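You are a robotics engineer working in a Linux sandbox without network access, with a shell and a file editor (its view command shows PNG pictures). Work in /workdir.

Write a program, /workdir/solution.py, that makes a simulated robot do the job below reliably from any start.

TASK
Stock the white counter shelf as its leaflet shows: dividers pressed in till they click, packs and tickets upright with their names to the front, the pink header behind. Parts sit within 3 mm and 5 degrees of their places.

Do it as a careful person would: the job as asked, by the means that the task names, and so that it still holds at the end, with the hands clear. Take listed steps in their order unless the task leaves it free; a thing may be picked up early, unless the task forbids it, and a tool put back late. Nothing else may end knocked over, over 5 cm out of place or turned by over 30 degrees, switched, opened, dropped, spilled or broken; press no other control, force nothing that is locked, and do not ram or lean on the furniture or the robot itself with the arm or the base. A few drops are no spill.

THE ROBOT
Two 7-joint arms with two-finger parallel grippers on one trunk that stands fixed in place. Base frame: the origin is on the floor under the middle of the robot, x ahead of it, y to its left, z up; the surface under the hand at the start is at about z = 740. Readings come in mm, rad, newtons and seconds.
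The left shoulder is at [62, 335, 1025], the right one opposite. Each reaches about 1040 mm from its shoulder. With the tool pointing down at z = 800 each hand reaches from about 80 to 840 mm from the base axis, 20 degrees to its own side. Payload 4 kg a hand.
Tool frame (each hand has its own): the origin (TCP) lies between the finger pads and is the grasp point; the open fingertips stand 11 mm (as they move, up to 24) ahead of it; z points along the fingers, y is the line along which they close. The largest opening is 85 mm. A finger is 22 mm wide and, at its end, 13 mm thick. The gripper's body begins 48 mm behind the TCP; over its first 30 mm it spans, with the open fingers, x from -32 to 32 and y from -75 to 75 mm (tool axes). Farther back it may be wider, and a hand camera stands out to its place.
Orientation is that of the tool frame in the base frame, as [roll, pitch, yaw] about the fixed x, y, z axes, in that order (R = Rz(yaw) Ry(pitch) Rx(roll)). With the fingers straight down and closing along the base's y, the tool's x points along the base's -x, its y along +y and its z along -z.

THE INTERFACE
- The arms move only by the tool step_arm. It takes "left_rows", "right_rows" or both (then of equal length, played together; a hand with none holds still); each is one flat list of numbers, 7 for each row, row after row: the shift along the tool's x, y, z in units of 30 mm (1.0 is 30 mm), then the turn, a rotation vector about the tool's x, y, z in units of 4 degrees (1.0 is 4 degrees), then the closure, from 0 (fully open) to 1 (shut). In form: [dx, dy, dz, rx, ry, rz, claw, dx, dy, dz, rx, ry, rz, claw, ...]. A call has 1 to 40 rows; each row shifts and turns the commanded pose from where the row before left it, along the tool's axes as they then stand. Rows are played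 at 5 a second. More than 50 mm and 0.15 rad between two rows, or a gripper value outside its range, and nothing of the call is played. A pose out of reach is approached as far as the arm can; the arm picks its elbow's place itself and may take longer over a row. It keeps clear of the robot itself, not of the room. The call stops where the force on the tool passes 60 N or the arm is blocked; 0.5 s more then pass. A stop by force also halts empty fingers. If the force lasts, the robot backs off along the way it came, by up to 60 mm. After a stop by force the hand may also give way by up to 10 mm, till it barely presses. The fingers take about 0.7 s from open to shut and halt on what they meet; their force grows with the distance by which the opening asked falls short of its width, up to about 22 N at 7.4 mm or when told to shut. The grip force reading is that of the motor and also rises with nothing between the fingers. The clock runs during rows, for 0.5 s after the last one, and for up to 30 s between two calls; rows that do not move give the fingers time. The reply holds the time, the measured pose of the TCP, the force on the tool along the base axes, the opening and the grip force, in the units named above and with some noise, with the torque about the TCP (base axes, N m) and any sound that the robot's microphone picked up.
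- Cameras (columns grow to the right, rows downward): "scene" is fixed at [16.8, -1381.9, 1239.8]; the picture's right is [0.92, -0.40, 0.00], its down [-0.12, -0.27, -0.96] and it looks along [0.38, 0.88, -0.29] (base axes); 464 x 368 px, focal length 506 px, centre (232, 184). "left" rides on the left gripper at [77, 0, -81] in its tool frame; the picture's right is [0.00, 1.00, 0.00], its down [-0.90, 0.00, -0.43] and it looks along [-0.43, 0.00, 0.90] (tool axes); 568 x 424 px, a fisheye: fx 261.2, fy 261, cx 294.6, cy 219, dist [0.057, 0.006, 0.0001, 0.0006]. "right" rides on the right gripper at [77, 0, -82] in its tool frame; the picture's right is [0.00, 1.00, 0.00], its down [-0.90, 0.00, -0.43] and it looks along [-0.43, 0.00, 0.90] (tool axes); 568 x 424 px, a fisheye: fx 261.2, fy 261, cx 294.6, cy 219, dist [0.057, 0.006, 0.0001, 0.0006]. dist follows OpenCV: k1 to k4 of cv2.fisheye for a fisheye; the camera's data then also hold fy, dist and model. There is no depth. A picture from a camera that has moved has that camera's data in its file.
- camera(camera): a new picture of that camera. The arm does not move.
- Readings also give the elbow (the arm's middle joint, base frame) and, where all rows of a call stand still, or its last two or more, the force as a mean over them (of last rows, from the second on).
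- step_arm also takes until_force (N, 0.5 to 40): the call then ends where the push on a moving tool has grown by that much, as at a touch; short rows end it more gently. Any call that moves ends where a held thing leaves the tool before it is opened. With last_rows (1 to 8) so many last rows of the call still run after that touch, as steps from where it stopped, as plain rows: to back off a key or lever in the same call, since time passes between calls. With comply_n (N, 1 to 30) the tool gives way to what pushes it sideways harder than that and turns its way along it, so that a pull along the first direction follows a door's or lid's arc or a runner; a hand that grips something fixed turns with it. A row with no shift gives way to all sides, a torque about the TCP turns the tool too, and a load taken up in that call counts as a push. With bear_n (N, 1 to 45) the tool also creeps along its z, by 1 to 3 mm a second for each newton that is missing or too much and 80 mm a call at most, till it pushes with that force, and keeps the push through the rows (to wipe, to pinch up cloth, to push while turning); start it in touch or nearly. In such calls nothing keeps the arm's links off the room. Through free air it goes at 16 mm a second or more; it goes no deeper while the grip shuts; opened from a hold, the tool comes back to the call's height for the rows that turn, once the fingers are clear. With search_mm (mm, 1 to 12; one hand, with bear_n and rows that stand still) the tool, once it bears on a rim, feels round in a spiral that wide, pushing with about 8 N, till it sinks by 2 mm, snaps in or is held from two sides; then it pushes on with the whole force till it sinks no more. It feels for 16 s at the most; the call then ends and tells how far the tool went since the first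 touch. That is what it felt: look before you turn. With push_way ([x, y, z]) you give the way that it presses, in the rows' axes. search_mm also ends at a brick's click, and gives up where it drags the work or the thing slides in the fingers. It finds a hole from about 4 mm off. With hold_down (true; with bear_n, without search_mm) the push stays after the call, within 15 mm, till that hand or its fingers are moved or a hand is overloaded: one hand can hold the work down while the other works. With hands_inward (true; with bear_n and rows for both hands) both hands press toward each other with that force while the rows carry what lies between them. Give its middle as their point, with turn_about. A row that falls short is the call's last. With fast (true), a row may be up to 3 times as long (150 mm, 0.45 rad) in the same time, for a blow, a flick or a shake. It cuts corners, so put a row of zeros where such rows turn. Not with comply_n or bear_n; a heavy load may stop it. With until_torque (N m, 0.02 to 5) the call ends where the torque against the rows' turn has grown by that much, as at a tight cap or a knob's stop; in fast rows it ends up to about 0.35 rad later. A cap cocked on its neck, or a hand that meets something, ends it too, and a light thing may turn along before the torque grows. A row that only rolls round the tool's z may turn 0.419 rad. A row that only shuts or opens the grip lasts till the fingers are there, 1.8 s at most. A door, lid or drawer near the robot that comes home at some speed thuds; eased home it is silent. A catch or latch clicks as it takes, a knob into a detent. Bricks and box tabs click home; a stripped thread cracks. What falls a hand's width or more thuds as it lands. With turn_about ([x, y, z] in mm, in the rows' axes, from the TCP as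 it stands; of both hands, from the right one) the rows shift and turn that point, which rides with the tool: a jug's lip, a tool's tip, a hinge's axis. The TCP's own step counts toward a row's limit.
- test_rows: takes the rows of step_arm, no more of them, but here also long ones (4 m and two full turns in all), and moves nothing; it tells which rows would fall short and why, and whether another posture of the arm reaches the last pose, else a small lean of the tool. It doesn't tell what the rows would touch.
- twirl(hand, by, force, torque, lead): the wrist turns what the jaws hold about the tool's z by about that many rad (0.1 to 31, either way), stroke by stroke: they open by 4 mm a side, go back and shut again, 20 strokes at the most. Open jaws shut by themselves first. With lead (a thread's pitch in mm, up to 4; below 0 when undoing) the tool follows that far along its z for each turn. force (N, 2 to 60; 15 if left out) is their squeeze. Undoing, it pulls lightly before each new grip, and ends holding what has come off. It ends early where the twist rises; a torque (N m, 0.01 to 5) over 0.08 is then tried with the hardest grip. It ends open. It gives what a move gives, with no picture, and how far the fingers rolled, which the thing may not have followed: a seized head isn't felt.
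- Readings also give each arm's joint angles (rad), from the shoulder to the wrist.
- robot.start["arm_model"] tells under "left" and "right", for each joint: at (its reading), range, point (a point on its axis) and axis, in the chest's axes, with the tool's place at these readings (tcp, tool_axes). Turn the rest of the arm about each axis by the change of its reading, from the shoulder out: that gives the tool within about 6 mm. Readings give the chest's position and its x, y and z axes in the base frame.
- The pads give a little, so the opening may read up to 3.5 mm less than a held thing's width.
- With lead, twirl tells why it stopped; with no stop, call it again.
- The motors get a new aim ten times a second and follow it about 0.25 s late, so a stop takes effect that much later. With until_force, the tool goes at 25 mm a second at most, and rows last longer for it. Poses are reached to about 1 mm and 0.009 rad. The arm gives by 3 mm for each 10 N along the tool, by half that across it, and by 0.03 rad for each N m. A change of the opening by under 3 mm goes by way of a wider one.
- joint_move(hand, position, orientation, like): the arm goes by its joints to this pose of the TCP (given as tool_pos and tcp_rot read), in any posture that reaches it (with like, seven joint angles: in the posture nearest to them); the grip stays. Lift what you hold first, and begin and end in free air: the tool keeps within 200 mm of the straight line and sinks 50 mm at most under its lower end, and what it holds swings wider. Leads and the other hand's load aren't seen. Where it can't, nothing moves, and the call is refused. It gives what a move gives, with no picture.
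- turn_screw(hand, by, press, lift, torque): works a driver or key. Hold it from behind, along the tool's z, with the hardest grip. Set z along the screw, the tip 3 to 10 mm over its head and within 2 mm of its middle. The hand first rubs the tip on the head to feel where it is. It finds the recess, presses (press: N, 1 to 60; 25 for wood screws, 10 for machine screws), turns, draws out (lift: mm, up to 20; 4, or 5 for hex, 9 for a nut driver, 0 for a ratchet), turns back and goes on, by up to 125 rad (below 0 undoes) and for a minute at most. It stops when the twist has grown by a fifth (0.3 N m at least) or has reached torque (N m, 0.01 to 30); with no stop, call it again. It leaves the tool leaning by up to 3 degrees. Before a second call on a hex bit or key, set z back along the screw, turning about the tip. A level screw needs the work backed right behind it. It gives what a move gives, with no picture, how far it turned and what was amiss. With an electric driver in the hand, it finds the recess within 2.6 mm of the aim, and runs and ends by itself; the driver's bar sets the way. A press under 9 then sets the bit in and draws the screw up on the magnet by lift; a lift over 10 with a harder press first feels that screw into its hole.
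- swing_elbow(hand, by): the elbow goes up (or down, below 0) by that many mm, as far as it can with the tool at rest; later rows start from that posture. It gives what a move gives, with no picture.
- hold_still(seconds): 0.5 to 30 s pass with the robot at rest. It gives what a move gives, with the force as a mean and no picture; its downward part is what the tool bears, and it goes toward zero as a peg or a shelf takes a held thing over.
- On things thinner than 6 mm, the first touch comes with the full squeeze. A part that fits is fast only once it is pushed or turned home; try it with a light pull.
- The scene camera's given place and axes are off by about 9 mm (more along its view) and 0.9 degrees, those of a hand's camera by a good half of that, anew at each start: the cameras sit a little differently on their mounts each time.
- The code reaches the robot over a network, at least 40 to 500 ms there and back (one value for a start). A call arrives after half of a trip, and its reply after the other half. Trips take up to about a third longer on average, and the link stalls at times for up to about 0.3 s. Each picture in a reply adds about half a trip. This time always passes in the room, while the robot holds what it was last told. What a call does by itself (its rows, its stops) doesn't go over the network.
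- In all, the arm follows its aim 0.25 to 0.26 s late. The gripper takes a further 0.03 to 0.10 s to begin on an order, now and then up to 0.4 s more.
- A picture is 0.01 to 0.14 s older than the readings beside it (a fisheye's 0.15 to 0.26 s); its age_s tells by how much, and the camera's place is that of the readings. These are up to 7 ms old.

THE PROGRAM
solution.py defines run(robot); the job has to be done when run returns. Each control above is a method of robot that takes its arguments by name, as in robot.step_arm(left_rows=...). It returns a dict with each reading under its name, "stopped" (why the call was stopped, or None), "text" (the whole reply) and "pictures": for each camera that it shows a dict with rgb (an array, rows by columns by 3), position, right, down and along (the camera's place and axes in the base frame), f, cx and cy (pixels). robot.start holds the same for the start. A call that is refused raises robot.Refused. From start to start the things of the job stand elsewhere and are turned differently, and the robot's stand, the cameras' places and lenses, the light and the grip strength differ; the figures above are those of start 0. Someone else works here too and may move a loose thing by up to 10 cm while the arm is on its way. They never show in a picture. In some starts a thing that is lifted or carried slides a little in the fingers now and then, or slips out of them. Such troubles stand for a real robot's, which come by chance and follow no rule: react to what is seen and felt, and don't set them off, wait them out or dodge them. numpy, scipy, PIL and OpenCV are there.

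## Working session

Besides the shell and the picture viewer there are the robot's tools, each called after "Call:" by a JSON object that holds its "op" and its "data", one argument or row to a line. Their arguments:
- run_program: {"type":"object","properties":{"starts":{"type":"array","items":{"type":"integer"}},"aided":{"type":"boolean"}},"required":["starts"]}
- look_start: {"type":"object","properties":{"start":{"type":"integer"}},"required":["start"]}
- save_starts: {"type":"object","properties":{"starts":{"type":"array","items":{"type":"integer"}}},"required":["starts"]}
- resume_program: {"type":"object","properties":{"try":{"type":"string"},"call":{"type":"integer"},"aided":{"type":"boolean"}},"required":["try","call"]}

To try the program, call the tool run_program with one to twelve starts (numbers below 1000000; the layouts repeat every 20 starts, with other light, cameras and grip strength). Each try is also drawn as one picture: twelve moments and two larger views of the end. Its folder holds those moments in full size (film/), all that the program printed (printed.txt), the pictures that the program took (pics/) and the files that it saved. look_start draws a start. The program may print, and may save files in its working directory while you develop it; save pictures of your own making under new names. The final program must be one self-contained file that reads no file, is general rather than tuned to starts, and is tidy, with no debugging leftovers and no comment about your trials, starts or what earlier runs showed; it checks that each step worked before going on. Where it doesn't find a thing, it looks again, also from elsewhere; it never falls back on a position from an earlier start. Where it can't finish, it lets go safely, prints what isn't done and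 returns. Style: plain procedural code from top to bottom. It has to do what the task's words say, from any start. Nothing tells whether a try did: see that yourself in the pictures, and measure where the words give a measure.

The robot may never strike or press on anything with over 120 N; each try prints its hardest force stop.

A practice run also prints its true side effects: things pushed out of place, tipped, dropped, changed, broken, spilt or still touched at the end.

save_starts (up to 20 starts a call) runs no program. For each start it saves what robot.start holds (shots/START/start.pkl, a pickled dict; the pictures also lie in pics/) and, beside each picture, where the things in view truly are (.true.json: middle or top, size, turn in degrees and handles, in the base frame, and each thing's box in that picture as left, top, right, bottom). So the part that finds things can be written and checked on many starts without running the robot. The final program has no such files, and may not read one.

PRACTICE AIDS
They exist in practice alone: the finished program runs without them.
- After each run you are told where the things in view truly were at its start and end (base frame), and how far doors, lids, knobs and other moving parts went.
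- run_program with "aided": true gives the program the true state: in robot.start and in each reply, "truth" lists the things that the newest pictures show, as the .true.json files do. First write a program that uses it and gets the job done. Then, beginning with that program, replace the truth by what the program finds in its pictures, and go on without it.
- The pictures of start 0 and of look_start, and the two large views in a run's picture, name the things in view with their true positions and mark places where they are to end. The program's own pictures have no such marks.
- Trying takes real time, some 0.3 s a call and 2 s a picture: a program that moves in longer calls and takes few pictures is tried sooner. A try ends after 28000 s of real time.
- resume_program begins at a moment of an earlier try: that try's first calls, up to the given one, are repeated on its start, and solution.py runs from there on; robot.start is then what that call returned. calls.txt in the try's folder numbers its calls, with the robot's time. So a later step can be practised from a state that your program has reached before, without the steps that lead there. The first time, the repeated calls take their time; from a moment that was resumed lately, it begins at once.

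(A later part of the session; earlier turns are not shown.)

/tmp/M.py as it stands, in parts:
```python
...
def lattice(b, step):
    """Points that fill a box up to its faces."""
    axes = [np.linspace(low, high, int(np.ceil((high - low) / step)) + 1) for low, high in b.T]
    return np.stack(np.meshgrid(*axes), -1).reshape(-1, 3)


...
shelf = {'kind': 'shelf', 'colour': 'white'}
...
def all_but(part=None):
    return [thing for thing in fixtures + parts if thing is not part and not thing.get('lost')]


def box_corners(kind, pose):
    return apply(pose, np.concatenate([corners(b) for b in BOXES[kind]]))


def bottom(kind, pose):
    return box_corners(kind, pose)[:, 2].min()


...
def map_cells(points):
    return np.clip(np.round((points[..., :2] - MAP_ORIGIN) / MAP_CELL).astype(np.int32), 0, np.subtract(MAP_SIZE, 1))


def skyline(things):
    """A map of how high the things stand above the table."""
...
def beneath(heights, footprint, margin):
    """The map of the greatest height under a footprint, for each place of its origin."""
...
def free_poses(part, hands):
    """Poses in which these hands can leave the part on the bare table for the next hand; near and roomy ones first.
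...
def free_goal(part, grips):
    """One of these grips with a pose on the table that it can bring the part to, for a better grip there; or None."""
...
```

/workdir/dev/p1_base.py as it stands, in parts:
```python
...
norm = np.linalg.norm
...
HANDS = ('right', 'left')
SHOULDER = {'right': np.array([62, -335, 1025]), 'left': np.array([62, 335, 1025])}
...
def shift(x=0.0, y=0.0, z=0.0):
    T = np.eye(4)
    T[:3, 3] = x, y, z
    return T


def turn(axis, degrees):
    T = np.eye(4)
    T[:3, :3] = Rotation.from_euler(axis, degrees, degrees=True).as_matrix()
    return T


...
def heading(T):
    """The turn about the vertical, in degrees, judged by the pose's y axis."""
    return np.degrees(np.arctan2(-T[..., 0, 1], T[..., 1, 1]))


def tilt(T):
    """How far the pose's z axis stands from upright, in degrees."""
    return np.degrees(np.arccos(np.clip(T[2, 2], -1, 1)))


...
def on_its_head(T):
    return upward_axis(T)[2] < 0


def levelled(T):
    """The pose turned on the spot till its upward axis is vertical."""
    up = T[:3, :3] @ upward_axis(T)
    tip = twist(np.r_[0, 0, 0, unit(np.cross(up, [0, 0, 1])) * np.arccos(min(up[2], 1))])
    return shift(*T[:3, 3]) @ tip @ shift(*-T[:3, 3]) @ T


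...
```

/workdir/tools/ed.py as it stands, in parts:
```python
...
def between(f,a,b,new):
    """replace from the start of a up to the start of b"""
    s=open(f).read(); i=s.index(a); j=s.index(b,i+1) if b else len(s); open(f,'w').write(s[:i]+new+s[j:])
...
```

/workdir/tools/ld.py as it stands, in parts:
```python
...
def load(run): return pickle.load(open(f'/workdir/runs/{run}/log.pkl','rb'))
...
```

```bash
cd /workdir; sed -n 361,700p dev/p5_job.py
```

```text
    if part['kind'] == 'pack':
        choose_free_goal(part)
    else:
        part['goal'] = min(seats(part), key=lambda seat: max(140, abs(wrist_turn('right', seat @ inv(held)))))


# Stocking the shelf.

# How far above its seat a part may come to rest on a rim, and where round the seat the mouth is felt for.
RIM = {'divider': 17.0, 'ticket': 11.0, 'header': 16.0}
FEELING = [(0, 0), (0, -1), (0, 1), (1.2, 0), (-1.2, 0), (0, 0), (0, 2), (0, -2), (2.4, 0), (-2.4, 0), (0, 3.2), (0, -3.2)]
PACK_SHORT = 6.0
# The tool's pose in a pack's frame when both fingertips push on its front.
PUSHING = shift(0, -22, -18) @ turn('x', 18) @ turn('z', -90) @ DOWN @ shift(-11, 0, -fingertip(26))
ATTEMPTS, ROUNDS = 4, 3


def seats(part):
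    """The poses in which a part is where it belongs."""
    seat = shelf['pose'] @ shift(*part['place'])
    return [seat, seat @ HALF_TURN] if part['kind'] in ('divider', 'header') else [seat]


def nearest_seat(part, pose=None):
    return min(seats(part), key=lambda seat: apart(seat, part['pose'] if pose is None else pose)[1])


def is_in_shelf(part):
    return bool(part['place']) and apart(part['pose'], nearest_seat(part))[0] < 15


def in_place(part):
    """Whether the part is at its seat; each time that it has been set right, it is given more of the tolerance."""
    distance, angle = apart(part['pose'], nearest_seat(part))
    limit = np.clip(1.4 + 0.4 * part['looks'], 1.8, 2.8)
    straight = angle < limit + (1.0 if part['kind'] == 'pack' else 1.7)
    return not part['hand'] and distance < limit and straight and (part['kind'] != 'divider' or has_clicked())


def has_clicked():
    """A divider snaps into its groove, and pops when it comes loose again."""
    sounds = ' '.join(heard)
    return sounds.rfind('snap') > sounds.rfind('pop')


def give_way(hand):
    """The shift that takes the tool off what it rubs against at its side."""
    force = np.multiply(reading[hand + '_ft_force'], [1, 1, 0])
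    return shift(*unit(force) * min(0.45 * norm(force), 2) * (norm(force) > 2.3))


def put_in_slot(part):
    """Lowers a divider, ticket or header into its groove or slot, feeling for the mouth."""
    kind, hand, seat = part['kind'], part['hand'], nearest_seat(part, part['goal'])
    back, right = shelf['pose'][:3, 1], shelf['pose'][:3, 0]
    middle, rim = shift(*0.5 * back * (kind == 'ticket')) @ seat @ inv(part['held']), RIM[kind]
    carry(part, shift(z=rim + 19) @ shift(*-8 * back * (kind == 'divider')) @ seat)
    settle(hand, shift(z=rim + 19) @ middle)
    middle = give_way(hand) @ middle
    settle(hand, shift(z=rim + 19) @ middle)
    if feel(hand, shift(z=rim + 3) @ middle, 4, 1.5) and not has_clicked():
        rim = max(rim, (tool(hand) - middle)[2, 3])
        move(hand, shift(z=4) @ tool(hand), speed=6)
    for du, dv in FEELING[:None if kind == 'header' else 6]:
        middle = give_way(hand) @ middle
        if not has_clicked():
            aim = shift(*du * right + dv * back) @ middle
            settle(hand, shift(z=rim + 3) @ aim, 0.6)
            feel(hand, shift(z=-5) @ aim, 3.5, 0.8)
        gap = touched = (tool(hand) - middle)[2, 3]
        note('mouth', name(part), du, dv, gap, (inv(shelf['pose']) @ tool(hand) @ part['held'])[:3, 3] - part['place'], reading[hand + '_ft_force'], truth_error(part, seat))
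        if kind == 'divider' and 2 < gap < 15 and not has_clicked():
            feel(hand, shift(z=-gap - 5) @ tool(hand), 8, 0.8)
        elif kind == 'ticket' and gap > 4:
            take(robot.step_arm(**{hand + '_rows': rows_through(hand, [tool(hand)] * 3)}, bear_n=4, search_mm=3))
        gap = (tool(hand) - middle)[2, 3]
        note('  then', gap, (inv(shelf['pose']) @ tool(hand) @ part['held'])[:3, 3] - part['place'], truth_error(part, seat))
        lowest, highest = -2.8 - 3 * (touched > 4), max(RIM[kind] - 2.5, rim - RIM[kind] + 3, touched - 7)
        if (gap < 7.5 or has_clicked()) if kind == 'divider' else lowest < gap < highest:
            let_go(part)
            return part.update(pose=seat)
        if gap < 0:
            middle = shift(*2.5 * back * (1 if kind == 'ticket' else -1)) @ middle
        rim = np.clip(touched, rim, RIM[kind] + 19)
        move(hand, shift(z=rim + 4 - gap) @ tool(hand), speed=6)
        check_held(part)
    raise Mishap(f'the {name(part)} did not go in')


def awaits_press(part):
    distance, angle = apart(part['pose'], nearest_seat(part))
    return part['kind'] == 'divider' and not part['pressed'] and distance < 8 and angle < 5


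def press_home(part):
    """Presses a divider down with the shut fingertips, a little harder each time, till it has clicked."""
    hand, seat, part['pressed'] = 'right', nearest_seat(part), True
    tops = [each @ shift(z=SIZE['divider'][2] / 2 + fingertip(0)) @ DOWN for each in seats(part)]
    top = min(tops, key=lambda T: abs(wrist_turn(hand, T)))
    make_way_for(hand)
    set_opening(hand, 0)
    travel(hand, shift(z=12) @ top)
    for force in (4, 7, 10, 14):
        if not has_clicked():
            play(hand, way_through(hand, [shift(z=-12) @ top], 0.8), until_force=force)
            note('pressed', force, (tool(hand) - top)[2, 3], has_clicked(), truth_error(part, seat))
            move(hand, shift(z=12) @ top, speed=6)
    if not has_clicked():
        raise Mishap('the divider has not clicked')
    part['pose'] = seat


def put_in_lane(part):
    """Stands a pack short of its seat, to leave room for the rear finger. It comes in over the lane's front if that is free."""
    hand, seat, lift = part['hand'], seats(part)[0], shift(z=31)
    before, short = lift @ seat @ shift(y=-108 - part['place'][1]), seat @ shift(y=-PACK_SHORT)
    if clearance(apply(before, lattice(box(-42, 42, -22, 38, -36, 36), 8)), [other for other in parts if other is not part]) < 5:
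        before = shift(z=85) @ short
    carry(part, before)
    settle(hand, before @ inv(part['held']), 1.2)
    if feel(hand, lift @ short @ inv(part['held']), 7, 5):
        move(hand, before @ inv(part['held']), speed=15)
        raise Mishap(f'the {name(part)} met something')
    set_down(part, short)


def stands_near(part):
    """Whether a pack can be set right without a new grip; a longer push also straightens it."""
    off = inv(nearest_seat(part)) @ part['pose']
    straight = tilt(off) < 5 and abs(heading(off)) < (4 if off[1, 3] < -3 else 2.8)
    return part['kind'] == 'pack' and (abs(off[:3, 3]) < [8, 13, 2]).all() and straight


def set_right(part):
    """A pack that stands short of its seat is pushed, low on its front; any other near it is drawn there by its top."""
    seat = seats(part)[0]
    du, dv = (inv(seat) @ part['pose'])[:2, 3]
    before = seat @ shift(y=dv - 7) @ PUSHING
    if abs(du) < 1.3 + abs(dv) / 6 and dv < 1 and room_for(26, [before], all_but(part)) > -1:
        push_home(part, before)
    else:
        way = seat[:3, :2] @ [-du, -1.2 * dv]
        drag(part, way + 0.6 * unit(way))
    part['pose'] = seat


def push_home(part, before):
    hand, seat = 'right', seats(part)[0]
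    make_way_for(hand)
    set_opening(hand, 26)
    travel(hand, shift(z=25) @ before)
    stuck = feel(hand, before, 5, 5)
    for short in (1.2, 0.3):
        if not stuck and (inv(seat) @ tool(hand) @ inv(PUSHING))[1, 3] < -0.9:
            stuck = feel(hand, seat @ shift(y=-short) @ PUSHING, 6, 1.5)
    note('pushed', name(part), stuck, (inv(seat) @ tool(hand) @ inv(PUSHING))[:3, 3], truth_error(part, seat))
    move(hand, shift(z=max(0, (tool(hand) - before)[2, 3])) @ before, shift(z=70) @ before, speed=15)
    if stuck:
        raise Mishap(f'the fingers met something at the {name(part)}')


def follow_shelf(views):
    """The shelf stands loose; if it has been nudged, what is in it has gone along. A small shift takes a good fit to tell."""
    pose, quality = max((fit_shelf(views, shelf['pose'], parts, doubt=doubt) for doubt in (2, 30)), key=lambda fit: fit[1])
    note('shelf check', (inv(shelf['pose']) @ pose)[:2, 3], heading(inv(shelf['pose']) @ pose), quality)
    if quality > (0.55 if apart(pose, shelf['pose'])[0] > 3.5 else 0.72):
        for part in parts:
            if is_in_shelf(part):
                part['pose'] = pose @ inv(shelf['pose']) @ part['pose']
        shelf['pose'] = pose


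def measure_at_seat(part, views):
    """Gives the pose of a part that has been put in, and how sure it is.

    A pack may be shifted on its lane's floor. A card may lean in its slot, stand behind it or have one end on its rim."""
    kind, seat = part['kind'], nearest_seat(part)
    foot = seat @ shift(z=-SIZE[kind][2] / 2)
    if kind == 'pack':
        guesses = [seat @ shift(du, dv) for du, dv in ((0, 0), (0, -4), (0, 4), (0, -8), (4, 0), (-4, 0))]
        pose, quality = best_fit(part, views, guesses, [3, 3, 0, 0, 0, 0.05], about=foot)
    else:
        guesses = [foot @ turn('x', lean) @ inv(foot) @ seat for lean in (0, -2, 2, -4, 4, -6, 6)] + [seat @ shift(y=6)]
        guesses += [seat @ shift(z=RIM[kind] / 2) @ turn('y', side * np.degrees(RIM[kind] / SIZE[kind][0])) for side in (-1, 1)]
        pose, quality = best_fit(part, views, guesses, [1, 0.7, 0, 0.05, 0, 0.01], within=2, about=foot)
        quality = print_match(part, pose, views, unseen=quality * (kind == 'header'))
    note('measure', name(part), (inv(seat) @ pose)[:3, 3], np.degrees(rotvec(inv(seat) @ pose)), quality, 'TRUE', truth_error(part, seat))
    return pose, quality


def inspect(part):
    """Measures how the shelf stands and how the part sits in it; for a divider its click tells more."""
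    x, y, z = nearest_seat(part)[:3, 3]
    make_way_for('right')
    views = [view_from('right', x - 35, y + dy, z - TABLE + 85, -25) for dy in (-75, 45)]
    follow_shelf(views)
    part['looks'] += 1
    if part['kind'] != 'divider':
        part['pose'], quality = measure_at_seat(part, views)
        if quality < 0.42:
            raise Mishap(f'the {name(part)} is not seen in its place')
    part['done'] = in_place(part)


def advance(part):
    """Takes the next step that brings the part toward its seat."""
    if not part['hand']:
        step = inspect if in_place(part) else set_right if stands_near(part) else press_home if awaits_press(part) else take_hold
    elif part['goal'] is None:
        step = hand_over
    elif apart(part['goal'], seats(part)[0])[0] > 20:
        step = put_aside
    else:
        step = put_in_lane if part['kind'] == 'pack' else put_in_slot
    step(part)


def raise_hands():
    for hand in HANDS:
        if tool(hand)[2, 3] < TABLE + 140:
            with suppress(Mishap):
                move(hand, raised(hand, tool(hand), TABLE + 140 - tool(hand)[2, 3]), speed=15)


def recover(part):
    """After a mishap: a part that is still held is set down to be taken anew, any other is looked for."""
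    hand = part['hand']
    if hand:
        set_opening(hand, 0)
        part['pose'] = tool(hand) @ part['held']
        if not holds(hand, part['width']):
            note('DROPPED', name(part), part['pose'][:3, 3], opening(hand), truth_now(part))
            part['hand'] = None
    for each in HANDS:
        if each != part['hand'] and not asked_opening[each]:
            set_opening(each, opening(each) + 8)
    raise_hands()
    if not part['hand']:
        find_again(part)
    else:
        check_held(part)
        choose_free_goal(part)


def release(part):
    """Lowers a part that cannot be put in onto whatever is below it, and lets go."""
    hand, part['hand'] = part['hand'], None
    with suppress(Mishap, robot.Refused):
        feel(hand, shift(z=TABLE - tool(hand)[2, 3]) @ tool(hand), 4, 4)
    with suppress(Mishap, robot.Refused):
        set_opening(hand, opening(hand) + 9)
        raise_hands()


def put_in(part):
    """Tries to bring one part to its seat, whatever happens on the way."""
    heard.clear()
    shunned.clear()
    part.update(done=False, looks=0, pressed=False)
    for _ in range(ATTEMPTS):
        try:
            if part['mishaps']:
                recover(part)
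            for _ in range(20):
                advance(part)
                if part['done']:
                    return part.update(mishaps=0)
        except (Mishap, robot.Refused) as mishap:
            print(f'Trying again: {mishap}.')
            note('MISHAP', mishap)
        part['mishaps'] += 1
    if part['hand']:
        release(part)


def stock(kind):
    """Puts in all parts of a kind: the rear places first, and of these the one whose part stands nearest.

    A part that gives trouble waits till the others are out of its way."""
    for _ in range(ROUNDS):
        waiting = [part for part in parts if part['kind'] == kind and not part['done']]
        while waiting:
            taken = [part['place'] for part in parts if is_in_shelf(part)]
            free = [part['place'] if is_in_shelf(part) else next(place for place in places_of(part) if place not in taken)
                    for part in waiting]
            distances = norm(apply(inv(shelf['pose']), [part['pose'][:3, 3] for part in waiting]) - [60, -160, 0], axis=1)
            k = min(range(len(waiting)), key=lambda k: (-free[k][1], distances[k]))
            waiting[k]['place'] = free[k]
            put_in(waiting.pop(k))


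def disturbed_parts():
    """Looks over the stocked shelf for parts that later work has moved."""
    views, disturbed = views_by_shelf('right', [(-90, y, 160, -20) for y in (-150, -50, 50, 150)]), []
    follow_shelf(views)
    for part in parts:
        if part['done'] and part['kind'] != 'divider':
            pose, quality = measure_at_seat(part, views)
            distance, angle = apart(pose, nearest_seat(part))
            if quality < 0.35 or distance > 2.4 or angle > 3.6:
                disturbed.append(part)
    return disturbed


def check_all():
    for _ in range(ROUNDS):
        disturbed = disturbed_parts()
        for part in disturbed:
            put_in(part)
        if not disturbed:
            return


def run(the_robot):
    global robot
    robot = the_robot
    reading.update(robot.start)
    try:
        survey()
        for kind in ('divider', 'pack', 'ticket', 'header'):
            stock(kind)
        check_all()
        travel('right', PARKED['right'])
    except (Mishap, robot.Refused) as mishap:
        print(f'Stopped: {mishap}.')
    undone = [name(part) for part in parts if not part['done']]
    print('Not done: ' + (', '.join(undone) or 'the whole job') if undone or not parts else 'The shelf is stocked.')
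```

```bash
cd /workdir/tools; cat t72.py; cat lib.py; cat ed.py; cat t71.py; cat t73.py; cat ../dev/x15.py; cat ../dev/rec.py
```

```text
from lib import *
M=module(ALL);L=at(M,'028_start4',486)
for p in M.parts: print(M.name(p),p['pose'][:3,3].round(),round(M.tilt(p['pose'])),p['done'],p['hand'],p.get('lost'))
p=part_of(M,'black pack',[544,311]);print(M.work_area)
print(M.next_grip(p,p['pose']))
G=[g for h in M.HANDS for g in M.usable_grips(h,p,p['pose'],M.upright_grips('pack'))];print(len(G),[(g['hand'],round(g['score'],1)) for g in G])
for g in M.upright_grips('pack')[:6]:
    T=p['pose']@g['pose'];print(M.extension('left',T),M.wrist_turn('left',T),M.room_for(g['opening'],[T],M.all_but(p)))
F=M.free_poses(p,["left"]);print(len(F))
print(M.free_goal(p,G))
from collections import Counter
C=Counter()
for goal in F:
    why='reach'
    for g in G[:24]:
        T=goal@M.inv(g['held'])
        if M.reaches(g['hand'],T,M.shift(z=40)@T):
            why='room'
            if M.room_for(g['opening'],[M.shift(z=7)@T],M.all_but(p))>0:
                why='ok' if M.next_grip(p,goal) else 'next';break
    C[why,tuple((goal[:2,3]//30*30).astype(int).tolist())]+=1
print(C)
import sys,types,pickle,os
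sys.path.insert(0,'/workdir/tools')
from ld import *
from mont import mont
import cv2
def module(parts=('p1_base','p2_see')):
    M=types.ModuleType('M'); src='\n\n'.join(open(f'/workdir/dev/{p}.py').read() for p in parts)
    open('/tmp/M.py','w').write(src); exec(compile(src,'/tmp/M.py','exec'),M.__dict__); M.note=lambda *a:None; M.truth_error=M.truth_now=lambda *a:''; return M
class Fake:
    def __init__(s,r): s.r=r
    def camera(s,camera): return s.r
def views_of(M,L):
    V=[]
    M.wood_tone.clear()
    for h in M.HANDS: M.mount[h]=np.eye(4)
    for i,(m,kw,r) in enumerate(L):
        if 'right_tool_pos' in r: M.reading.clear(); M.reading.update(r)
        if m=='camera' and kw['camera']!='scene':
            M.robot=Fake(r); v=M.look(kw['camera']); v['i']=i; v['truth']=r.get('truth'); V.append(v)
    return V
def all_truth(L):
    d={}
    for m,kw,r in L:
        for t in r.get('truth',[]): d[(t['name'],tuple(t['centre']))]=t
    return list(d.values())
def draw(M,v,pts,scale=1.5,col=(0,0,255),im=None,r=.9):
    if im is None: im=cv2.resize(v['picture']['rgb'][...,::-1],None,fx=scale,fy=scale,interpolation=cv2.INTER_CUBIC)
    for p in (M.project(v,pts) if pts.shape[1]==3 else pts):
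        if abs(p).max()<3000: cv2.circle(im,tuple(np.round(((p+.5)*scale-.5)*16).astype(int).tolist()),int(r*16),col,-1,cv2.LINE_AA,4)
    return im
SURVEY=['008_start%d'%s for s in(14,15,22,33,39,45,48,52)]
np.set_printoptions(suppress=True,linewidth=200,precision=3)
ALL=('p1_base','p2_see','p3_room','p4_find','p5_job')
def tpart(M,t):
    n=t['name'];k=[k for k in('pack','divider','ticket','header') if k in n]
    if not k: return None
    k=k[0];c=n.split()[0] if k!='divider' else 'black'
    z=t['centre'][2]-(.25 if k=='pack' else 0)
    return dict(kind=k,colour=c,pose=M.shift(t['centre'][0],t['centre'][1],z)@M.turn('z',t['yaw']),place=None,hand=None)
def scene(M,run,upto=64):
    """survey views, calibrated; the shelf pose; true parts"""
    L=load(run)
    if run.startswith('008'): upto=len(L)
    V=views_of(M,L[:upto]); f=f'/workdir/runs/{run}/cal.pkl'
    if not os.path.exists(f):
        t=[t for t in L[0][2]['truth'] if 'shelf' in t['name']][0]
        S=M.shift(*t['centre'][:2],740)@M.turn('z',t['yaw'])@M.shift(y=2)
        for h,n in(('left',3),('right',5)):
            vs=[v for v in V[2:] if v['hand']==h][:n]
            for _ in range(2): S,q=M.fit_shelf(vs,S,calibrate=True)
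        pickle.dump((S,dict(M.mount)),open(f,'wb'))
    S,mt=pickle.load(open(f,'rb'));M.mount.update(mt)
    for v in V: v.pop('clear',None)
    P=[p for p in (tpart(M,t) for t in all_truth(L[:upto])) if p]
    return V,S,P
RUNS=SURVEY+['014_start%d'%s for s in(7,6,3,1)]
def state(M,run):
    """views, calibrated mounts from the notes, shelf"""
    import re,ast
    L=load(run);V=views_of(M,L)
    for line in open(f'/workdir/runs/{run}/notes.txt'):
        m=re.match(r'\[\d+\] shelf (left|right) (\[.*?\]) (\S+) (\S+) (\[.*?\]) (\[.*?\])',line)
        if m and float(m[4])>.74:
            T=M.twist(np.r_[ast.literal_eval(m[5]),np.array(ast.literal_eval(m[6]))/1000]);M.mount[m[1]]=T
            S=M.shift(*ast.literal_eval(m[2]),740)@M.turn('z',float(m[3]))
    M.mount['left']=np.eye(4)
    for v in V: v.pop('clear',None)
    for _ in range(2): M.leftq=M.fit_shelf(V[2:5],S,calibrate=True,doubt=0.5)[1]
    for v in V: v.pop('clear',None)
    M.shelf['pose']=S;M.fixtures[1:]=M.shelf,M.find_leaflet(V[:10])
    return L,V,S
def crop(M,v,pose,kind,scale=3,half=(75,55),outline=True,extra=None):
    c=M.project(v,pose[None,:3,3])[0]
    pts,_=M.outline(kind,M.apply(M.inv(pose),M.eye(v)[:3,3]),4)
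    im=draw(M,v,M.apply(pose,pts) if outline else np.zeros((0,3)),scale=scale,r=.8)
    if extra is not None: im=cv2.resize((255*extra).astype(np.uint8),im.shape[1::-1])[...,None].repeat(3,2)
    im=cv2.copyMakeBorder(im,600,600,600,600,0);x,y=(c*scale+600).astype(int);a,b=int(half[0]*scale),int(half[1]*scale)
    return im[y-b:y+b,x-a:x+a]
def world(M,run):
    """the surveyed world of a run, without pictures"""
    f=f'/workdir/runs/{run}/world.pkl'
    if not os.path.exists(f):
        L,V,S=state(M,run);P=pickle.load(open(f'/workdir/runs/{run}/parts.pkl','rb'))
        pickle.dump((S,M.fixtures[2],P,{k:v for k,v in L[59][2].items() if k!='pictures'} | {k:v for k,v in L[58][2].items() if k!='pictures'}),open(f,'wb'))
    S,leaf,P,r=pickle.load(open(f,'rb'))
    M.shelf['pose']=S;M.fixtures[1:]=M.shelf,leaf;M.parts[:]=P;M.reading.update(r)
    for p in P: p.update(blocked=[],mishaps=0);M.fixtures.extend(M.rack_for(p,p['pose']))
    mm=np.array([t['pose'][:3,3] for t in P+[M.shelf]]);M.work_area[:]=M.box(mm[:,0].min()+20,S[0,3]+70,mm[:,1].min(),mm[:,1].max(),740,740)
    return S,P
_C={}
def at(M,run,i,pictures=True):
    """sets M to the state after call i of a run (as it was just before call i+1); gives the log"""
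    if _C.get('run')!=run:
        _C.clear();_C.update(run=run,S=pickle.load(open(f'/workdir/runs/{run}/states.pkl','rb')),L=load(run))
    S,L=_C['S'][min(i,len(_C['S'])-1)],_C['L']
    M.parts[:]=[{k:(list(v) if isinstance(v,list) else v) for k,v in p.items()} for p in S['parts']];M.shelf['pose']=S['shelf'];M.fixtures[1:]=[M.shelf]+[dict(f) for f in S['fixtures']]
    M.mount.update(S['mount']);M.wood_tone.update(S['wood_tone']);M.work_area[:]=S['work_area'];M.asked_opening.update(S['asked_opening']);M.heard[:]=S['heard']
    for m,k,r in L[max(0,i-6):i+1]:
        if 'right_tool_pos' in r: M.reading.update(r)
    return L
def views(M,L,a,b):
    V=[]
    for i in range(max(0,a-4),b+1):
        m,kw,r=L[i]
        if 'right_tool_pos' in r: M.reading.update(r)
        if m=='camera' and i>=a: M.robot=Fake(r);v=M.look(kw['camera']);v['i']=i;v['truth']=r.get('truth');V.append(v)
    return V
def part_of(M,name,near=None):
    c=[p for p in M.parts if M.name(p)==name]
    return c[0] if near is None else min(c,key=lambda p:np.linalg.norm(p['pose'][:2,3]-near))
def pic_views(M,run,a=1,b=10**6,opening=85):
    """views from the pictures of an unrecorded try"""
    import glob,json
    V=[]
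    for f in sorted(glob.glob(f'/workdir/runs/{run}/pics/*_*.json'),key=lambda f:int(os.path.basename(f).split('_')[0])):
        i,hand=os.path.basename(f)[:-5].split('_');i=int(i)
        if not a<=i<=b or hand=='scene' or 'true' in hand: continue
        p=json.load(open(f));p['rgb']=cv2.imread(f[:-5]+'.png')[...,::-1].copy()
        C=M.shift(*p['position']);C[:3,:3]=M.Rotation.from_matrix(np.c_[p['right'],p['down'],p['along']]).as_matrix()
        K=M.shift(77,0,-81.5);K[:3,:3]=M.Rotation.from_matrix(np.c_[[0,1,0],[-.9,0,-.43],[-.43,0,.9]]).as_matrix();T=C@M.inv(K)
        M.reading.update({hand+'_tool_pos':T[:3,3],hand+'_tcp_rot':M.Rotation.from_matrix(T[:3,:3]).as_euler('xyz'),hand+'_gripper_width':opening})
        M.robot=Fake({'pictures':{hand:p}});v=M.look(hand);v['i']=i;V.append(v)
    return V
def sub(f,a,b,n=1):
    s=open(f).read(); assert s.count(a)>=1,(f,a); assert n==0 or s.count(a)==n,(f,a,s.count(a)); open(f,'w').write(s.replace(a,b))
def between(f,a,b,new):
    """replace from the start of a up to the start of b"""
    s=open(f).read(); i=s.index(a); j=s.index(b,i+1) if b else len(s); open(f,'w').write(s[:i]+new+s[j:])
p1,p2,p3,p4,p5=['/workdir/dev/'+n+'.py' for n in('p1_base','p2_see','p3_room','p4_find','p5_job')]
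from lib import *
M=module(ALL);run=sys.argv[1];L=load(run)
for i in range(int(sys.argv[2]),int(sys.argv[3])+1):
    m,k,r=L[i];h='left' if 'left_rows' in k or k.get('hand')=='left' else 'right'
    if h+'_tool_pos' not in r or m=='camera': print(i,m,r.get('refused',''));continue
    M.reading.update(r);T=M.tool(h)
    print(i,m,h,len(k.get(h+'_rows',[]))//7,T[:3,3].round(),'z',T[:3,2].round(2),'ext %.0f wt %.0f'%(M.extension(h,T),M.wrist_turn(h,T)),np.round(r[h+'_joint angles'],2),r['stopped'] or '',[l[:150] for l in r['text'].split('\n') if not l.startswith(('t:','left','right','chest','taken','stops so'))])
from small import *
import numpy as np,re
np.set_printoptions(suppress=True,precision=2,linewidth=200)
for run in runs('02[2-8]'):
    try: L=small(run)
    except Exception as e: continue
    out=[]
    for h in('left','right'):
        J=np.array([r[h+'_joint angles'] for m,k,r in L if h+'_joint angles' in r]);P=np.array([r[h+'_tool_pos'] for m,k,r in L if h+'_joint angles' in r])
        low=P[:,2]<900
        out.append('%s neg j2 %3d  max|j1| %.2f  max|j3| %.2f j6<0 %3d'%(h,(J[low,1]<-.05).sum(),abs(J[:,0]).max(),abs(J[:,2]).max(),(J[low,5]<0).sum()))
    t=open(f'/workdir/runs/{run}/notes.txt').read()
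    print(run,*out,re.findall(r'\[(\d+)\] MISHAP the (\w+) hand fell short',t)[:6])


# dev: practise packs that lie, stand on their heads, block a lane or have slid up
_S = {'n': 0}
_take_hold = take_hold
def take_hold(part):
    if part['kind'] == 'pack' and 'seq' not in part:
        part['seq'] = _S['n']; _S['n'] += 1
    k = part.get('seq')
    if k in (0, 2, 5) and not part.get('stage'):
        part['stage'] = 1
        note('PRACTICE TOPPLE', name(part))
        _take_hold(part)
        if part['hand']:
            true = part['pose']
            part['pose'] = true @ turn('x', 180)
            part['held'] = part['held'] @ turn('x', 180)
            choose_free_goal(part)
            pose = part['pose']; part['pose'] = true
            _held = part['held']
            carry(part, shift(z=25) @ levelled(part['goal']))
            set_down(part, part['goal'])
            part['pose'] = part['pose'] @ turn('x', 180)
            find_again(part)
        return
    if k in (0, 2) and part.get('stage') == 1 and has_fallen(part['pose']):
        part['stage'] = 2
        note('PRACTICE FLIP', name(part))
        part['pose'] = part['pose'] @ turn('y', 180)
    if k == 1 and not part.get('stage'):
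        part['stage'] = 1
        other = [p for p in parts if p is not part and name(p) == name(part)][0]
        other['place'] = part['place']
        choice = next_grip(other, other['pose']) if not other['done'] else None
        if choice:
            note('PRACTICE BLOCK', name(other))
            pick_up(other, *choice)
            other['goal'] = shelf['pose'] @ shift(part['place'][0], -118, 35.75)
            put_aside(other)
        other['place'] = None if not other['done'] else other['place']
    _take_hold(part)
    if k == 3 and part['hand'] and not part.get('stage'):
        part['stage'] = 1
        note('PRACTICE SLID UP', name(part))
        part['held'] = part['held'] @ shift(z=-12)
_stock = stock
def stock(kind):
    if kind in ('divider', 'pack'):
        _stock(kind)


# ---- development recorder (not part of the final program) ----
import pickle as _pickle, traceback as _tb, builtins as _b
_LOG = []
_TXT = []
def note(*a):
    _TXT.append('[%d] ' % (len(_LOG) - 1) + ' '.join(str(np.round(x, 2).tolist()) if isinstance(x, (np.ndarray, float, np.floating)) else str(x) for x in a))
def truth_error(part, pose):
    """truth minus belief, in the believed frame"""
    for m, kw, r in reversed(_LOG[-3:]):
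        c = [t for t in r.get('truth', []) if part['kind'] in t['name'] and (part['kind'] in ('divider', 'header') or part['colour'] in t['name'])]
        if c:
            t = min(c, key=lambda t: norm(np.subtract(t['centre'], pose[:3, 3])))
            d = apply(inv(pose), t['centre'])
            return 'T%s y%.0f t%s' % (np.round(d, 1).tolist(), (t['yaw'] - heading(pose) + 90) % 180 - 90, t['tilt'])
    return 'T?'
def truth_now(part):
    for m, kw, r in reversed(_LOG[-3:]):
        c = [t for t in r.get('truth', []) if part['kind'] in t['name'] and (part['kind'] in ('divider', 'header') or part['colour'] in t['name'])]
        if c:
            t = min(c, key=lambda t: norm(np.subtract(t['centre'], part['pose'][:3, 3])))
            return 'NOW %s yaw %s tilt %s' % (t['centre'], t['yaw'], t['tilt'])
    return 'NOW ?'
import time as _time
_STATES = []
def _snapshot():
    return dict(parts=[{k: (list(v) if isinstance(v, list) else v) for k, v in p.items()} for p in parts], shelf=shelf.get('pose'),
                fixtures=[dict(f) for f in fixtures[2:]], mount=dict(mount), wood_tone=dict(wood_tone), work_area=work_area.copy(),
                asked_opening=dict(asked_opening), heard=list(heard[-60:]), wound_up=set(globals().get('wound_up', ())))
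class _Rec:
    def __init__(self, r):
        self._r = r; self.start = r.start; self.Refused = r.Refused
        _LOG.append(('start', {}, r.start))
    def __getattr__(self, name):
        def f(**kw):
            _STATES.append(_snapshot())
            try:
                out = getattr(self._r, name)(**kw)
            except self._r.Refused as e:
                _LOG.append((name, kw, {'refused': str(e)})); note('REFUSED', name, e); raise
            _LOG.append((name, kw, out))
            extra = [l for l in out['text'].split('\n') if not l.startswith(('t:', 'left', 'right', 'chest', 'taken', 'stops so far', 'stopped in'))]
            if name != 'test_rows' and (extra or out.get('stopped')) and not (not extra and 'changed by as much' in out['stopped']): note('   >>', (out.get('stopped') or '')[:90], [e[:120] for e in extra])
            return out
        return f
_run = run
def run(robot):
    t0 = _time.time()
    try:
        _run(_Rec(robot))
    except Exception:
        _TXT.append(_tb.format_exc()); print(_tb.format_exc()[-700:])
    finally:
        note('END real', _time.time() - t0, 'cpu', _time.process_time(), 'sim', reading.get('t'))
        _pickle.dump(_LOG, open('log.pkl', 'wb')); _pickle.dump(_STATES, open('states.pkl', 'wb')); open('notes.txt', 'w').write('\n'.join(_TXT) + '\n')
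```

```bash
cd /workdir/tools; export OMP_NUM_THREADS=1; cat > /tmp/e.py <<'EOF'
import sys; sys.path.insert(0,'/workdir/tools')
from ed import *
between(p5,'def free_poses(','def free_goal(','''def free_poses(part, hands):
    """Poses in which these hands can leave the part on the bare table for the next hand; near and roomy ones first.

    A pack that stands on its head is left so far aslant that it lies down."""
    kind, heights, found = part['kind'], skyline(all_but(part)), []
    spots = lattice(work_area, 10)
    handy = {hand: abs(norm((spots - SHOULDER[hand])[:, :2], axis=1) - 490) < 190 for hand in HANDS}
    spots = spots[handy['left' if tilt(part['pose']) > 45 else 'right'] & np.any([handy[hand] for hand in hands], 0)]
    for spot in shunned:
        spots = spots[norm(spots[:, :2] - spot, axis=1) > 40]
    level = shift(*-part['pose'][:3, 3]) @ levelled(part['pose'])
    edge = level[:, abs(level[2, :2]).argmin()]
    square = (heading(shelf['pose']) - np.degrees(np.arctan2(edge[1], edge[0])) + 15) % 30 - 15
    for angle, margin, lean in product(np.arange(-90, 91, 30) + square, (32, 14, 8), (42, -42) if on_its_head(level) else [0]):
        rest = turn('z', angle) @ level @ turn('x', lean)
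        rest = shift(z=-bottom(kind, rest)) @ rest
        free = spots[beneath(heights, box_corners(kind, rest), margin + abs(lean) / 3)[tuple(map_cells(spots).T)] < 1]
        costs = norm(free - part['pose'][:3, 3], axis=1) + 0.3 * abs(angle) + 5000 / margin
        found += [(cost, spot, rest) for cost, spot in zip(costs, free)]
    found.sort(key=lambda item: item[0])
    return [shift(*spot) @ rest for _, spot, rest in found[:1000:min(5, 1 + len(found) // 200)]]


''')
EOF
python /tmp/e.py; time python t72.py
```

```text
white pack [600.  52. 796.] 0 True None False
yellow pack [491. 192. 781.] 138 False None None
blue pack [ 599. -140.  796.] 0 True None None
black pack [544. 312. 776.] 0 False None None
white pack [ 402. -183.  806.] 180 False None False
yellow pack [600. -45. 796.] 0 True None None
blue pack [ 541. -139.  796.] 0 True None None
black pack [ 598. -234.  796.] 0 True None None
pink header [ 393. -426.  779.] 0 False None None
yellow ticket [387. 197. 766.] 0 False None None
black ticket [387. 122. 766.] 0 False None None
white ticket [387.  47. 766.] 0 False None None
blue ticket [387. -28. 766.] 0 False None None
divider [571.   5. 777.] 0 True None None
divider [571. -91. 777.] 0 True None None
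divider [ 570. -187.  777.] 0 True None None
[[ 402.305 -483.06   740.   ]
 [ 640.838  311.59   740.   ]]
None
30 [('left', np.float64(9.4)), ('left', np.float64(9.5)), ('left', np.float64(9.2)), ('left', np.float64(9.3)), ('left', np.float64(9.1)), ('left', np.float64(9.2)), ('left', np.float64(9.1)), ('left', np.float64(9.2)), ('left', np.float64(8.9)), ('left', np.float64(9.0)), ('left', np.float64(8.8)), ('left', np.float64(8.9)), ('left', np.float64(8.8)), ('left', np.float64(8.9)), ('left', np.float64(8.6)), ('left', np.float64(8.7)), ('left', np.float64(8.5)), ('left', np.float64(8.6)), ('left', np.float64(8.5)), ('left', np.float64(8.6)), ('left', np.float64(8.3)), ('left', np.float64(8.4)), ('left', np.float64(8.2)), ('left', np.float64(8.3)), ('left', np.float64(8.2)), ('left', np.float64(8.3)), ('left', np.float64(8.0)), ('left', np.float64(8.1)), ('left', np.float64(7.9)), ('left', np.float64(8.0))]
492.0936132377418 -111.92092879971976 55.22500610053726
492.0936132377418 68.07907120028023 55.22500610053726
492.0936132377418 -111.92092879971976 53.45943480203289
492.0936132377418 68.07907120028023 53.45943480203289
492.0936132377418 -111.92092879971976 52.36673086804012
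492.0936132377418 68.07907120028023 52.36673086804012
55
({'pose': array([[-1.,  0.,  0.,  0.],
       [ 0.,  1.,  0.,  0.],
       [-0.,  0., -1., 38.],
       [ 0.,  0.,  0.,  1.]]), 'held': array([[-1., -0., -0.,  0.],
       [ 0.,  1.,  0.,  0.],
       [ 0., -0., -1., 38.],
       [ 0.,  0.,  0.,  1.]]), 'width': 43.5, 'opening': 61.5, 'slack': 0, 'cost': 0.0, 'hand': 'left', 'score': np.float64(9.376158142400561)}, array([[  0.008,  -1.   ,   0.   , 452.   ],
       [  1.   ,   0.008,   0.   ,  83.128],
       [  0.   ,   0.   ,   1.   , 775.75 ],
       [  0.   ,   0.   ,   0.   ,   1.   ]]))
Counter({('ok', (450, 60)): 6, ('ok', (450, 30)): 6, ('ok', (450, 0)): 6, ('ok', (450, -30)): 6, ('ok', (450, -60)): 5, ('ok', (420, -90)): 4, ('ok', (420, 60)): 3, ('ok', (420, 30)): 3, ('ok', (420, 0)): 3, ('ok', (420, -30)): 3, ('ok', (420, -60)): 3, ('ok', (450, -90)): 3, ('ok', (420, 90)): 2, ('ok', (450, 90)): 1, ('ok', (450, -120)): 1})
real	0m30.451s
user	0m30.313s
sys	0m0.112s
```

```bash
cd /workdir/tools; export OMP_NUM_THREADS=1; grep -n "MISHAP\|REFUSED" ../runs/028_start*/notes.txt | cut -c1-200
```

```text
../runs/028_start4/notes.txt:85:[211] MISHAP the left hand fell short
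../runs/028_start4/notes.txt:87:[216] MISHAP the left hand fell short
../runs/028_start4/notes.txt:89:[221] MISHAP the left hand fell short
../runs/028_start4/notes.txt:91:[226] MISHAP the left hand fell short
../runs/028_start4/notes.txt:105:[281] MISHAP the right hand fell short
../runs/028_start4/notes.txt:106:[282] MISHAP the right hand fell short
../runs/028_start4/notes.txt:107:[283] MISHAP the right hand fell short
../runs/028_start4/notes.txt:108:[284] MISHAP the right hand fell short
../runs/028_start4/notes.txt:145:[403] REFUSED joint_move it found no way there; nothing moved
../runs/028_start4/notes.txt:146:[404] REFUSED joint_move it found no way there; nothing moved
../runs/028_start4/notes.txt:147:[405] REFUSED joint_move it found no way there; nothing moved
../runs/028_start4/notes.txt:148:[406] REFUSED joint_move it found no way there; nothing moved
../runs/028_start4/notes.txt:149:[407] REFUSED joint_move it found no way there; nothing moved
../runs/028_start4/notes.txt:278:[794] MISHAP the left hand fell short
../runs/028_start4/notes.txt:280:[799] MISHAP the left hand fell short
../runs/028_start4/notes.txt:282:[804] MISHAP the left hand fell short
../runs/028_start4/notes.txt:284:[809] MISHAP the left hand fell short
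../runs/028_start7/notes.txt:161:[446] MISHAP the black pack is not where it was
../runs/028_start7/notes.txt:168:[461] MISHAP the black pack is not where it was
../runs/028_start7/notes.txt:175:[476] MISHAP the black pack is not where it was
../runs/028_start7/notes.txt:182:[491] MISHAP the black pack is not where it was
../runs/028_start7/notes.txt:213:[584] MISHAP the left hand fell short
../runs/028_start7/notes.txt:267:[765] MISHAP the black pack is not where it was
../runs/028_start7/notes.txt:278:[789] MISHAP the black pack is not where it was
../runs/028_start7/notes.txt:285:[804] MISHAP the black pack is not where it was
../runs/028_start7/notes.txt:292:[819] MISHAP the black pack is not where it was
../runs/028_start7/notes.txt:303:[843] MISHAP the black pack is not where it was
../runs/028_start7/notes.txt:310:[858] MISHAP the black pack is not where it was
../runs/028_start7/notes.txt:321:[882] MISHAP the black pack is not where it was
../runs/028_start7/notes.txt:328:[897] MISHAP the black pack is not where it was
../runs/028_start93/notes.txt:77:[193] REFUSED joint_move it found no way there; nothing moved
../runs/028_start93/notes.txt:78:[194] REFUSED joint_move it found no way there; nothing moved
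../runs/028_start93/notes.txt:79:[195] REFUSED joint_move it found no way there; nothing moved
../runs/028_start93/notes.txt:80:[196] REFUSED joint_move it found no way there; nothing moved
../runs/028_start93/notes.txt:81:[197] REFUSED joint_move it found no way there; nothing moved
../runs/028_start93/notes.txt:82:[198] REFUSED joint_move it found no way there; nothing moved
../runs/028_start93/notes.txt:93:[235] MISHAP the left hand fell short
../runs/028_start93/notes.txt:95:[246] MISHAP the left hand fell short
../runs/028_start93/notes.txt:97:[257] MISHAP the left hand fell short
../runs/028_start93/notes.txt:99:[268] MISHAP the left hand fell short
../runs/028_start93/notes.txt:116:[327] MISHAP there is no room for the blue pack
../runs/028_start93/notes.txt:117:[329] MISHAP there is no room for the blue pack
../runs/028_start93/notes.txt:118:[331] MISHAP there is no room for the blue pack
../runs/028_start93/notes.txt:119:[332] MISHAP there is no room for the blue pack
../runs/028_start93/notes.txt:142:[409] MISHAP the right hand fell short
../runs/028_start93/notes.txt:143:[410] MISHAP the right hand fell short
../runs/028_start93/notes.txt:144:[411] MISHAP the right hand fell short
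../runs/028_start93/notes.txt:145:[412] MISHAP the right hand fell short
../runs/028_start93/notes.txt:214:[636] REFUSED joint_move it found no way there; nothing moved
../runs/028_start93/notes.txt:215:[637] REFUSED joint_move it found no way there; nothing moved
../runs/028_start93/notes.txt:216:[638] REFUSED joint_move it found no way there; nothing moved
../runs/028_start93/notes.txt:217:[639] REFUSED joint_move it found no way there; nothing moved
../runs/028_start93/notes.txt:218:[640] REFUSED joint_move it found no way there; nothing moved
../runs/028_start93/notes.txt:219:[641] REFUSED joint_move it found no way there; nothing moved
../runs/028_start99/notes.txt:77:[203] MISHAP the fingers missed the white pack
../runs/028_start99/notes.txt:80:[215] REFUSED joint_move it found no way there; nothing moved
../runs/028_start99/notes.txt:91:[253] REFUSED joint_move it found no way there; nothing moved
../runs/028_start99/notes.txt:92:[254] REFUSED joint_move it found no way there; nothing moved
```

```bash
cd /workdir/tools; export OMP_NUM_THREADS=1; python t71.py 028_start4 392 412 | cut -c1-230; python t71.py 028_start93 186 202 | cut -c1-230;  python t71.py 028_start7 570 586 | cut -c1-230
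```

```text
392 test_rows 
393 step_arm left 40 [443. -11. 859.] z [ 0.37 -0.39 -0.85] ext 363 wt -94 [ 0.79  0.49  0.14  2.15  1.17 -0.14  0.49]  []
394 step_arm left 17 [456. -11. 858.] z [ 0.   -0.7  -0.71] ext 417 wt -138 [ 0.42  0.68  0.18  1.97  1.74 -0.86  0.87]  []
395 test_rows 
396 step_arm right 2 [ 382. -482. 1018.] z [ 0.    0.01 -1.  ] ext 464 wt 145 [-0.94  0.19 -0.58  1.78  0.11  1.2   2.43]  []
397 step_arm right 35 [ 413. -104.  933.] z [-0.    0.71 -0.7 ] ext 374 wt -33 [-0.38  0.49 -0.52  2.09 -0.87  0.75  0.61]  []
398 step_arm right 22 [413. -46. 877.] z [-0.    0.71 -0.7 ] ext 365 wt -39 [-0.27  0.67 -0.62  2.12 -1.02  0.47  0.72]  []
399 step_arm right 2 [413. -47. 877.] z [-0.    0.71 -0.7 ] ext 365 wt -39 [-0.27  0.67 -0.62  2.12 -1.01  0.48  0.72]  []
400 step_arm left 2 [456. -12. 858.] z [ 0.   -0.7  -0.71] ext 418 wt -139 [ 0.42  0.68  0.17  1.97  1.74 -0.86  0.87]  []
401 step_arm left 11 [456.  45. 914.] z [ 0.   -0.7  -0.71] ext 415 wt -144 [ 0.34  0.54  0.24  1.98  1.93 -0.98  0.76]  []
402 step_arm left 28 [ 331.  431. 1019.] z [ 0.01 -0.01 -1.  ] ext 416 wt -145 [ 0.95  0.59  2.    1.99  2.6  -1.45  0.24]  []
403 joint_move it found no way there; nothing moved
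404 joint_move it found no way there; nothing moved
405 joint_move it found no way there; nothing moved
406 joint_move it found no way there; nothing moved
407 joint_move it found no way there; nothing moved
408 joint_move left 0 [ 330.  430. 1100.] z [-0.    0.01 -1.  ] ext 478 wt -0 [-2.07 -0.36 -1.22  1.72 -0.33  1.55  0.54]  []
409 step_arm left 27 [ 330.  430. 1020.] z [ 0. -0. -1.] ext 416 wt -144 [-1.66  0.07 -1.33  1.94  0.06  1.19  2.48]  []
410 step_arm left 3 [ 329.  430. 1020.] z [-0. -0. -1.] ext 417 wt -145 [-1.64  0.08 -1.33  1.93  0.08  1.2   2.46]  []
411 step_arm right 16 [412. -46. 876.] z [-0.    0.01 -1.  ] ext 481 wt -39 [ 0.77  0.52  0.14  1.75 -0.1   0.87 -0.58]  []
412 step_arm right 38 [448. -66. 839.] z [ 0. -0. -1.] ext 487 wt 55 [ 0.41  0.64 -0.29  1.71  0.24  0.82  0.77]  []
186 step_arm right 35 [ 439. -105.  934.] z [-0.    0.71 -0.71] ext 399 wt -31 [-0.18  0.48 -0.26  2.02 -0.94  0.87  0.66]  []
187 step_arm right 23 [439. -48. 877.] z [ 0.    0.71 -0.7 ] ext 389 wt -37 [-0.09  0.63 -0.35  2.05 -1.12  0.65  0.8 ]  []
188 step_arm right 3 [439. -46. 877.] z [ 0.    0.71 -0.7 ] ext 389 wt -37 [-0.09  0.64 -0.35  2.05 -1.12  0.65  0.8 ]  []
189 step_arm right 2 [439. -47. 876.] z [-0.    0.71 -0.7 ] ext 390 wt -37 [-0.09  0.64 -0.35  2.04 -1.11  0.65  0.79]  []
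190 step_arm left 2 [394. -11. 859.] z [ 0.   -0.7  -0.71] ext 359 wt -134 [ 0.32  0.61 -0.04  2.16  1.62 -0.7   1.03]  []
191 step_arm left 11 [394.  46. 916.] z [ 0.01 -0.7  -0.71] ext 355 wt -139 [ 0.22  0.44  0.03  2.17  1.9  -0.83  0.83]  []
192 step_arm left 28 [ 330.  430. 1019.] z [ 0.   -0.01 -1.  ] ext 416 wt -145 [ 0.98  0.54  1.97  1.99  2.64 -1.41  0.18]  []
193 joint_move it found no way there; nothing moved
194 joint_move it found no way there; nothing moved
195 joint_move it found no way there; nothing moved
196 joint_move it found no way there; nothing moved
197 joint_move it found no way there; nothing moved
198 joint_move it found no way there; nothing moved
199 step_arm left 3 [ 330.  430. 1019.] z [ 0.  0. -1.] ext 415 wt -144 [ 0.99  0.55  1.98  1.99  2.64 -1.41  0.18]  []
200 step_arm left 3 [ 330.  430. 1020.] z [ 0.  0. -1.] ext 416 wt -144 [ 1.    0.55  1.99  1.99  2.64 -1.41  0.18]  []
201 step_arm right 16 [439. -47. 877.] z [ 0. -0. -1.] ext 501 wt -37 [ 0.82  0.57  0.27  1.68 -0.18  0.92 -0.47]  []
202 step_arm right 40 [387. -14. 854.] z [ 0. -0. -1.] ext 478 wt 46 [ 0.65  0.58 -0.17  1.75  0.13  0.82  0.7 ]  []
570 step_arm right 34 [378. 180. 891.] z [-0.01  0.   -1.  ] ext 630 wt 133 [ 0.72  0.92 -0.68  1.09  0.54  1.29  2.  ]  []
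571 camera 
572 step_arm right 21 [402. 215. 890.] z [-0.   -0.01 -1.  ] ext 672 wt 44 [ 0.89  0.97 -0.33  0.86  0.28  1.36  0.63]  []
573 camera 
574 step_arm right 21 [438. 190. 890.] z [ 0.  0. -1.] ext 667 wt -43 [ 0.94  0.93 -0.    0.89  0.    1.32 -0.75]  []
575 camera 
576 step_arm right 21 [415. 155. 890.] z [ 0. -0. -1.] ext 629 wt -133 [ 1.1   0.83  0.34  1.13 -0.26  1.23 -2.14]  []
577 camera 
578 step_arm right 36 [ 380. -479. 1020.] z [-0.  0. -1.] ext 464 wt 144 [-0.53  0.15 -0.1   1.79  0.02  1.21  2.51]  []
579 step_arm left 2 [ 331.  430. 1021.] z [ 0. -0. -1.] ext 418 wt -145 [ 1.28 -0.34  1.32  1.98  0.34  1.26  2.11]  []
580 step_arm left 23 [402. 158. 811.] z [-0.  0. -1.] ext 395 wt -64 [ 2.96 -0.71  2.28  2.07  0.81  0.74  0.39]  []
581 camera 
582 step_arm left 12 [400. 160. 774.] z [-0.  0. -1.] ext 385 wt -64 [ 2.99 -0.79  2.32  2.1   0.96  0.69  0.26]  []
583 step_arm left 2 [400. 160. 774.] z [-0.  0. -1.] ext 385 wt -64 [ 2.99 -0.79  2.32  2.1   0.96  0.69  0.26]  []
584 step_arm left 37 [415.  37. 855.] z [-0.  0. -1.] ext 482 wt -51 [ 3.06 -1.22  1.56  1.77  1.22  1.51 -0.1 ]  []
585 step_arm left 2 [414.  37. 855.] z [-0.  0. -1.] ext 482 wt -50 [ 3.06 -1.22  1.56  1.77  1.22  1.51 -0.1 ]  []
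586 step_arm left 6 [414.  38. 880.] z [-0.  0. -1.] ext 490 wt -50 [ 3.06 -1.18  1.53  1.74  1.18  1.54 -0.08]  []
```

View /workdir/start0/pics/000_scene.png

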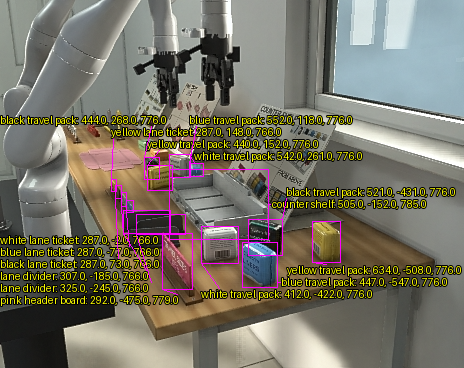

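```bash
cd /workdir/tools; export OMP_NUM_THREADS=1; python - <<'EOF'
import json,glob,numpy as np
mx={}
for f in glob.glob('/workdir/shots/*/pics/*.true.json')+glob.glob('/workdir/shots/*/*.true.json'):
    d=json.load(open(f)); d=d if isinstance(d,list) else d.get('things',d)
    for t in d:
        n=t['name']
        c=t.get('centre') or t.get('top')
        mx.setdefault(n,[]).append(list(c)+list(t.get('size',[0,0,0])))
for n,v in mx.items():
    v=np.array(v);print(n,len(v),v.min(0).round(),v.max(0).round())
EOF
ls ../runs/026_start90/
```

```text
counter shelf 180 [ 481. -205.  785.  392.  156.   91.] [624. -55. 785. 392. 156.  91.]
white travel pack 360 [ 374. -479.  776.   84.   44.   71.] [760. 326. 776.  84.  44.  71.]
white lane ticket 180 [287. -52. 766.  56.   3.  36.] [387.  98. 766.  56.   3.  36.]
yellow travel pack 360 [ 355. -625.  776.   84.   43.   72.] [712. 239. 776.  84.  43.  72.]
yellow lane ticket 180 [287.  98. 766.  56.   3.  36.] [387. 248. 766.  56.   3.  36.]
blue travel pack 360 [ 371. -603.  776.   84.   44.   71.] [680. 250. 776.  84.  44.  71.]
blue lane ticket 180 [ 287. -127.  766.   56.    3.   36.] [387.  23. 766.  56.   3.  36.]
black travel pack 360 [ 361. -483.  776.   84.   44.   72.] [718. 356. 776.  84.  44.  72.]
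black lane ticket 180 [287.  23. 766.  56.   3.  36.] [387. 173. 766.  56.   3.  36.]
pink header board 180 [ 292. -525.  779.  180.    4.   62.] [ 392. -375.  779.  180.    4.   62.]
lane divider 360 [ 284. -316.  766.   12.  123.   52.] [450. -69. 766.  12. 123.  52.]
calls.txt
film
film.png
pics
printed.txt
solution.py
```

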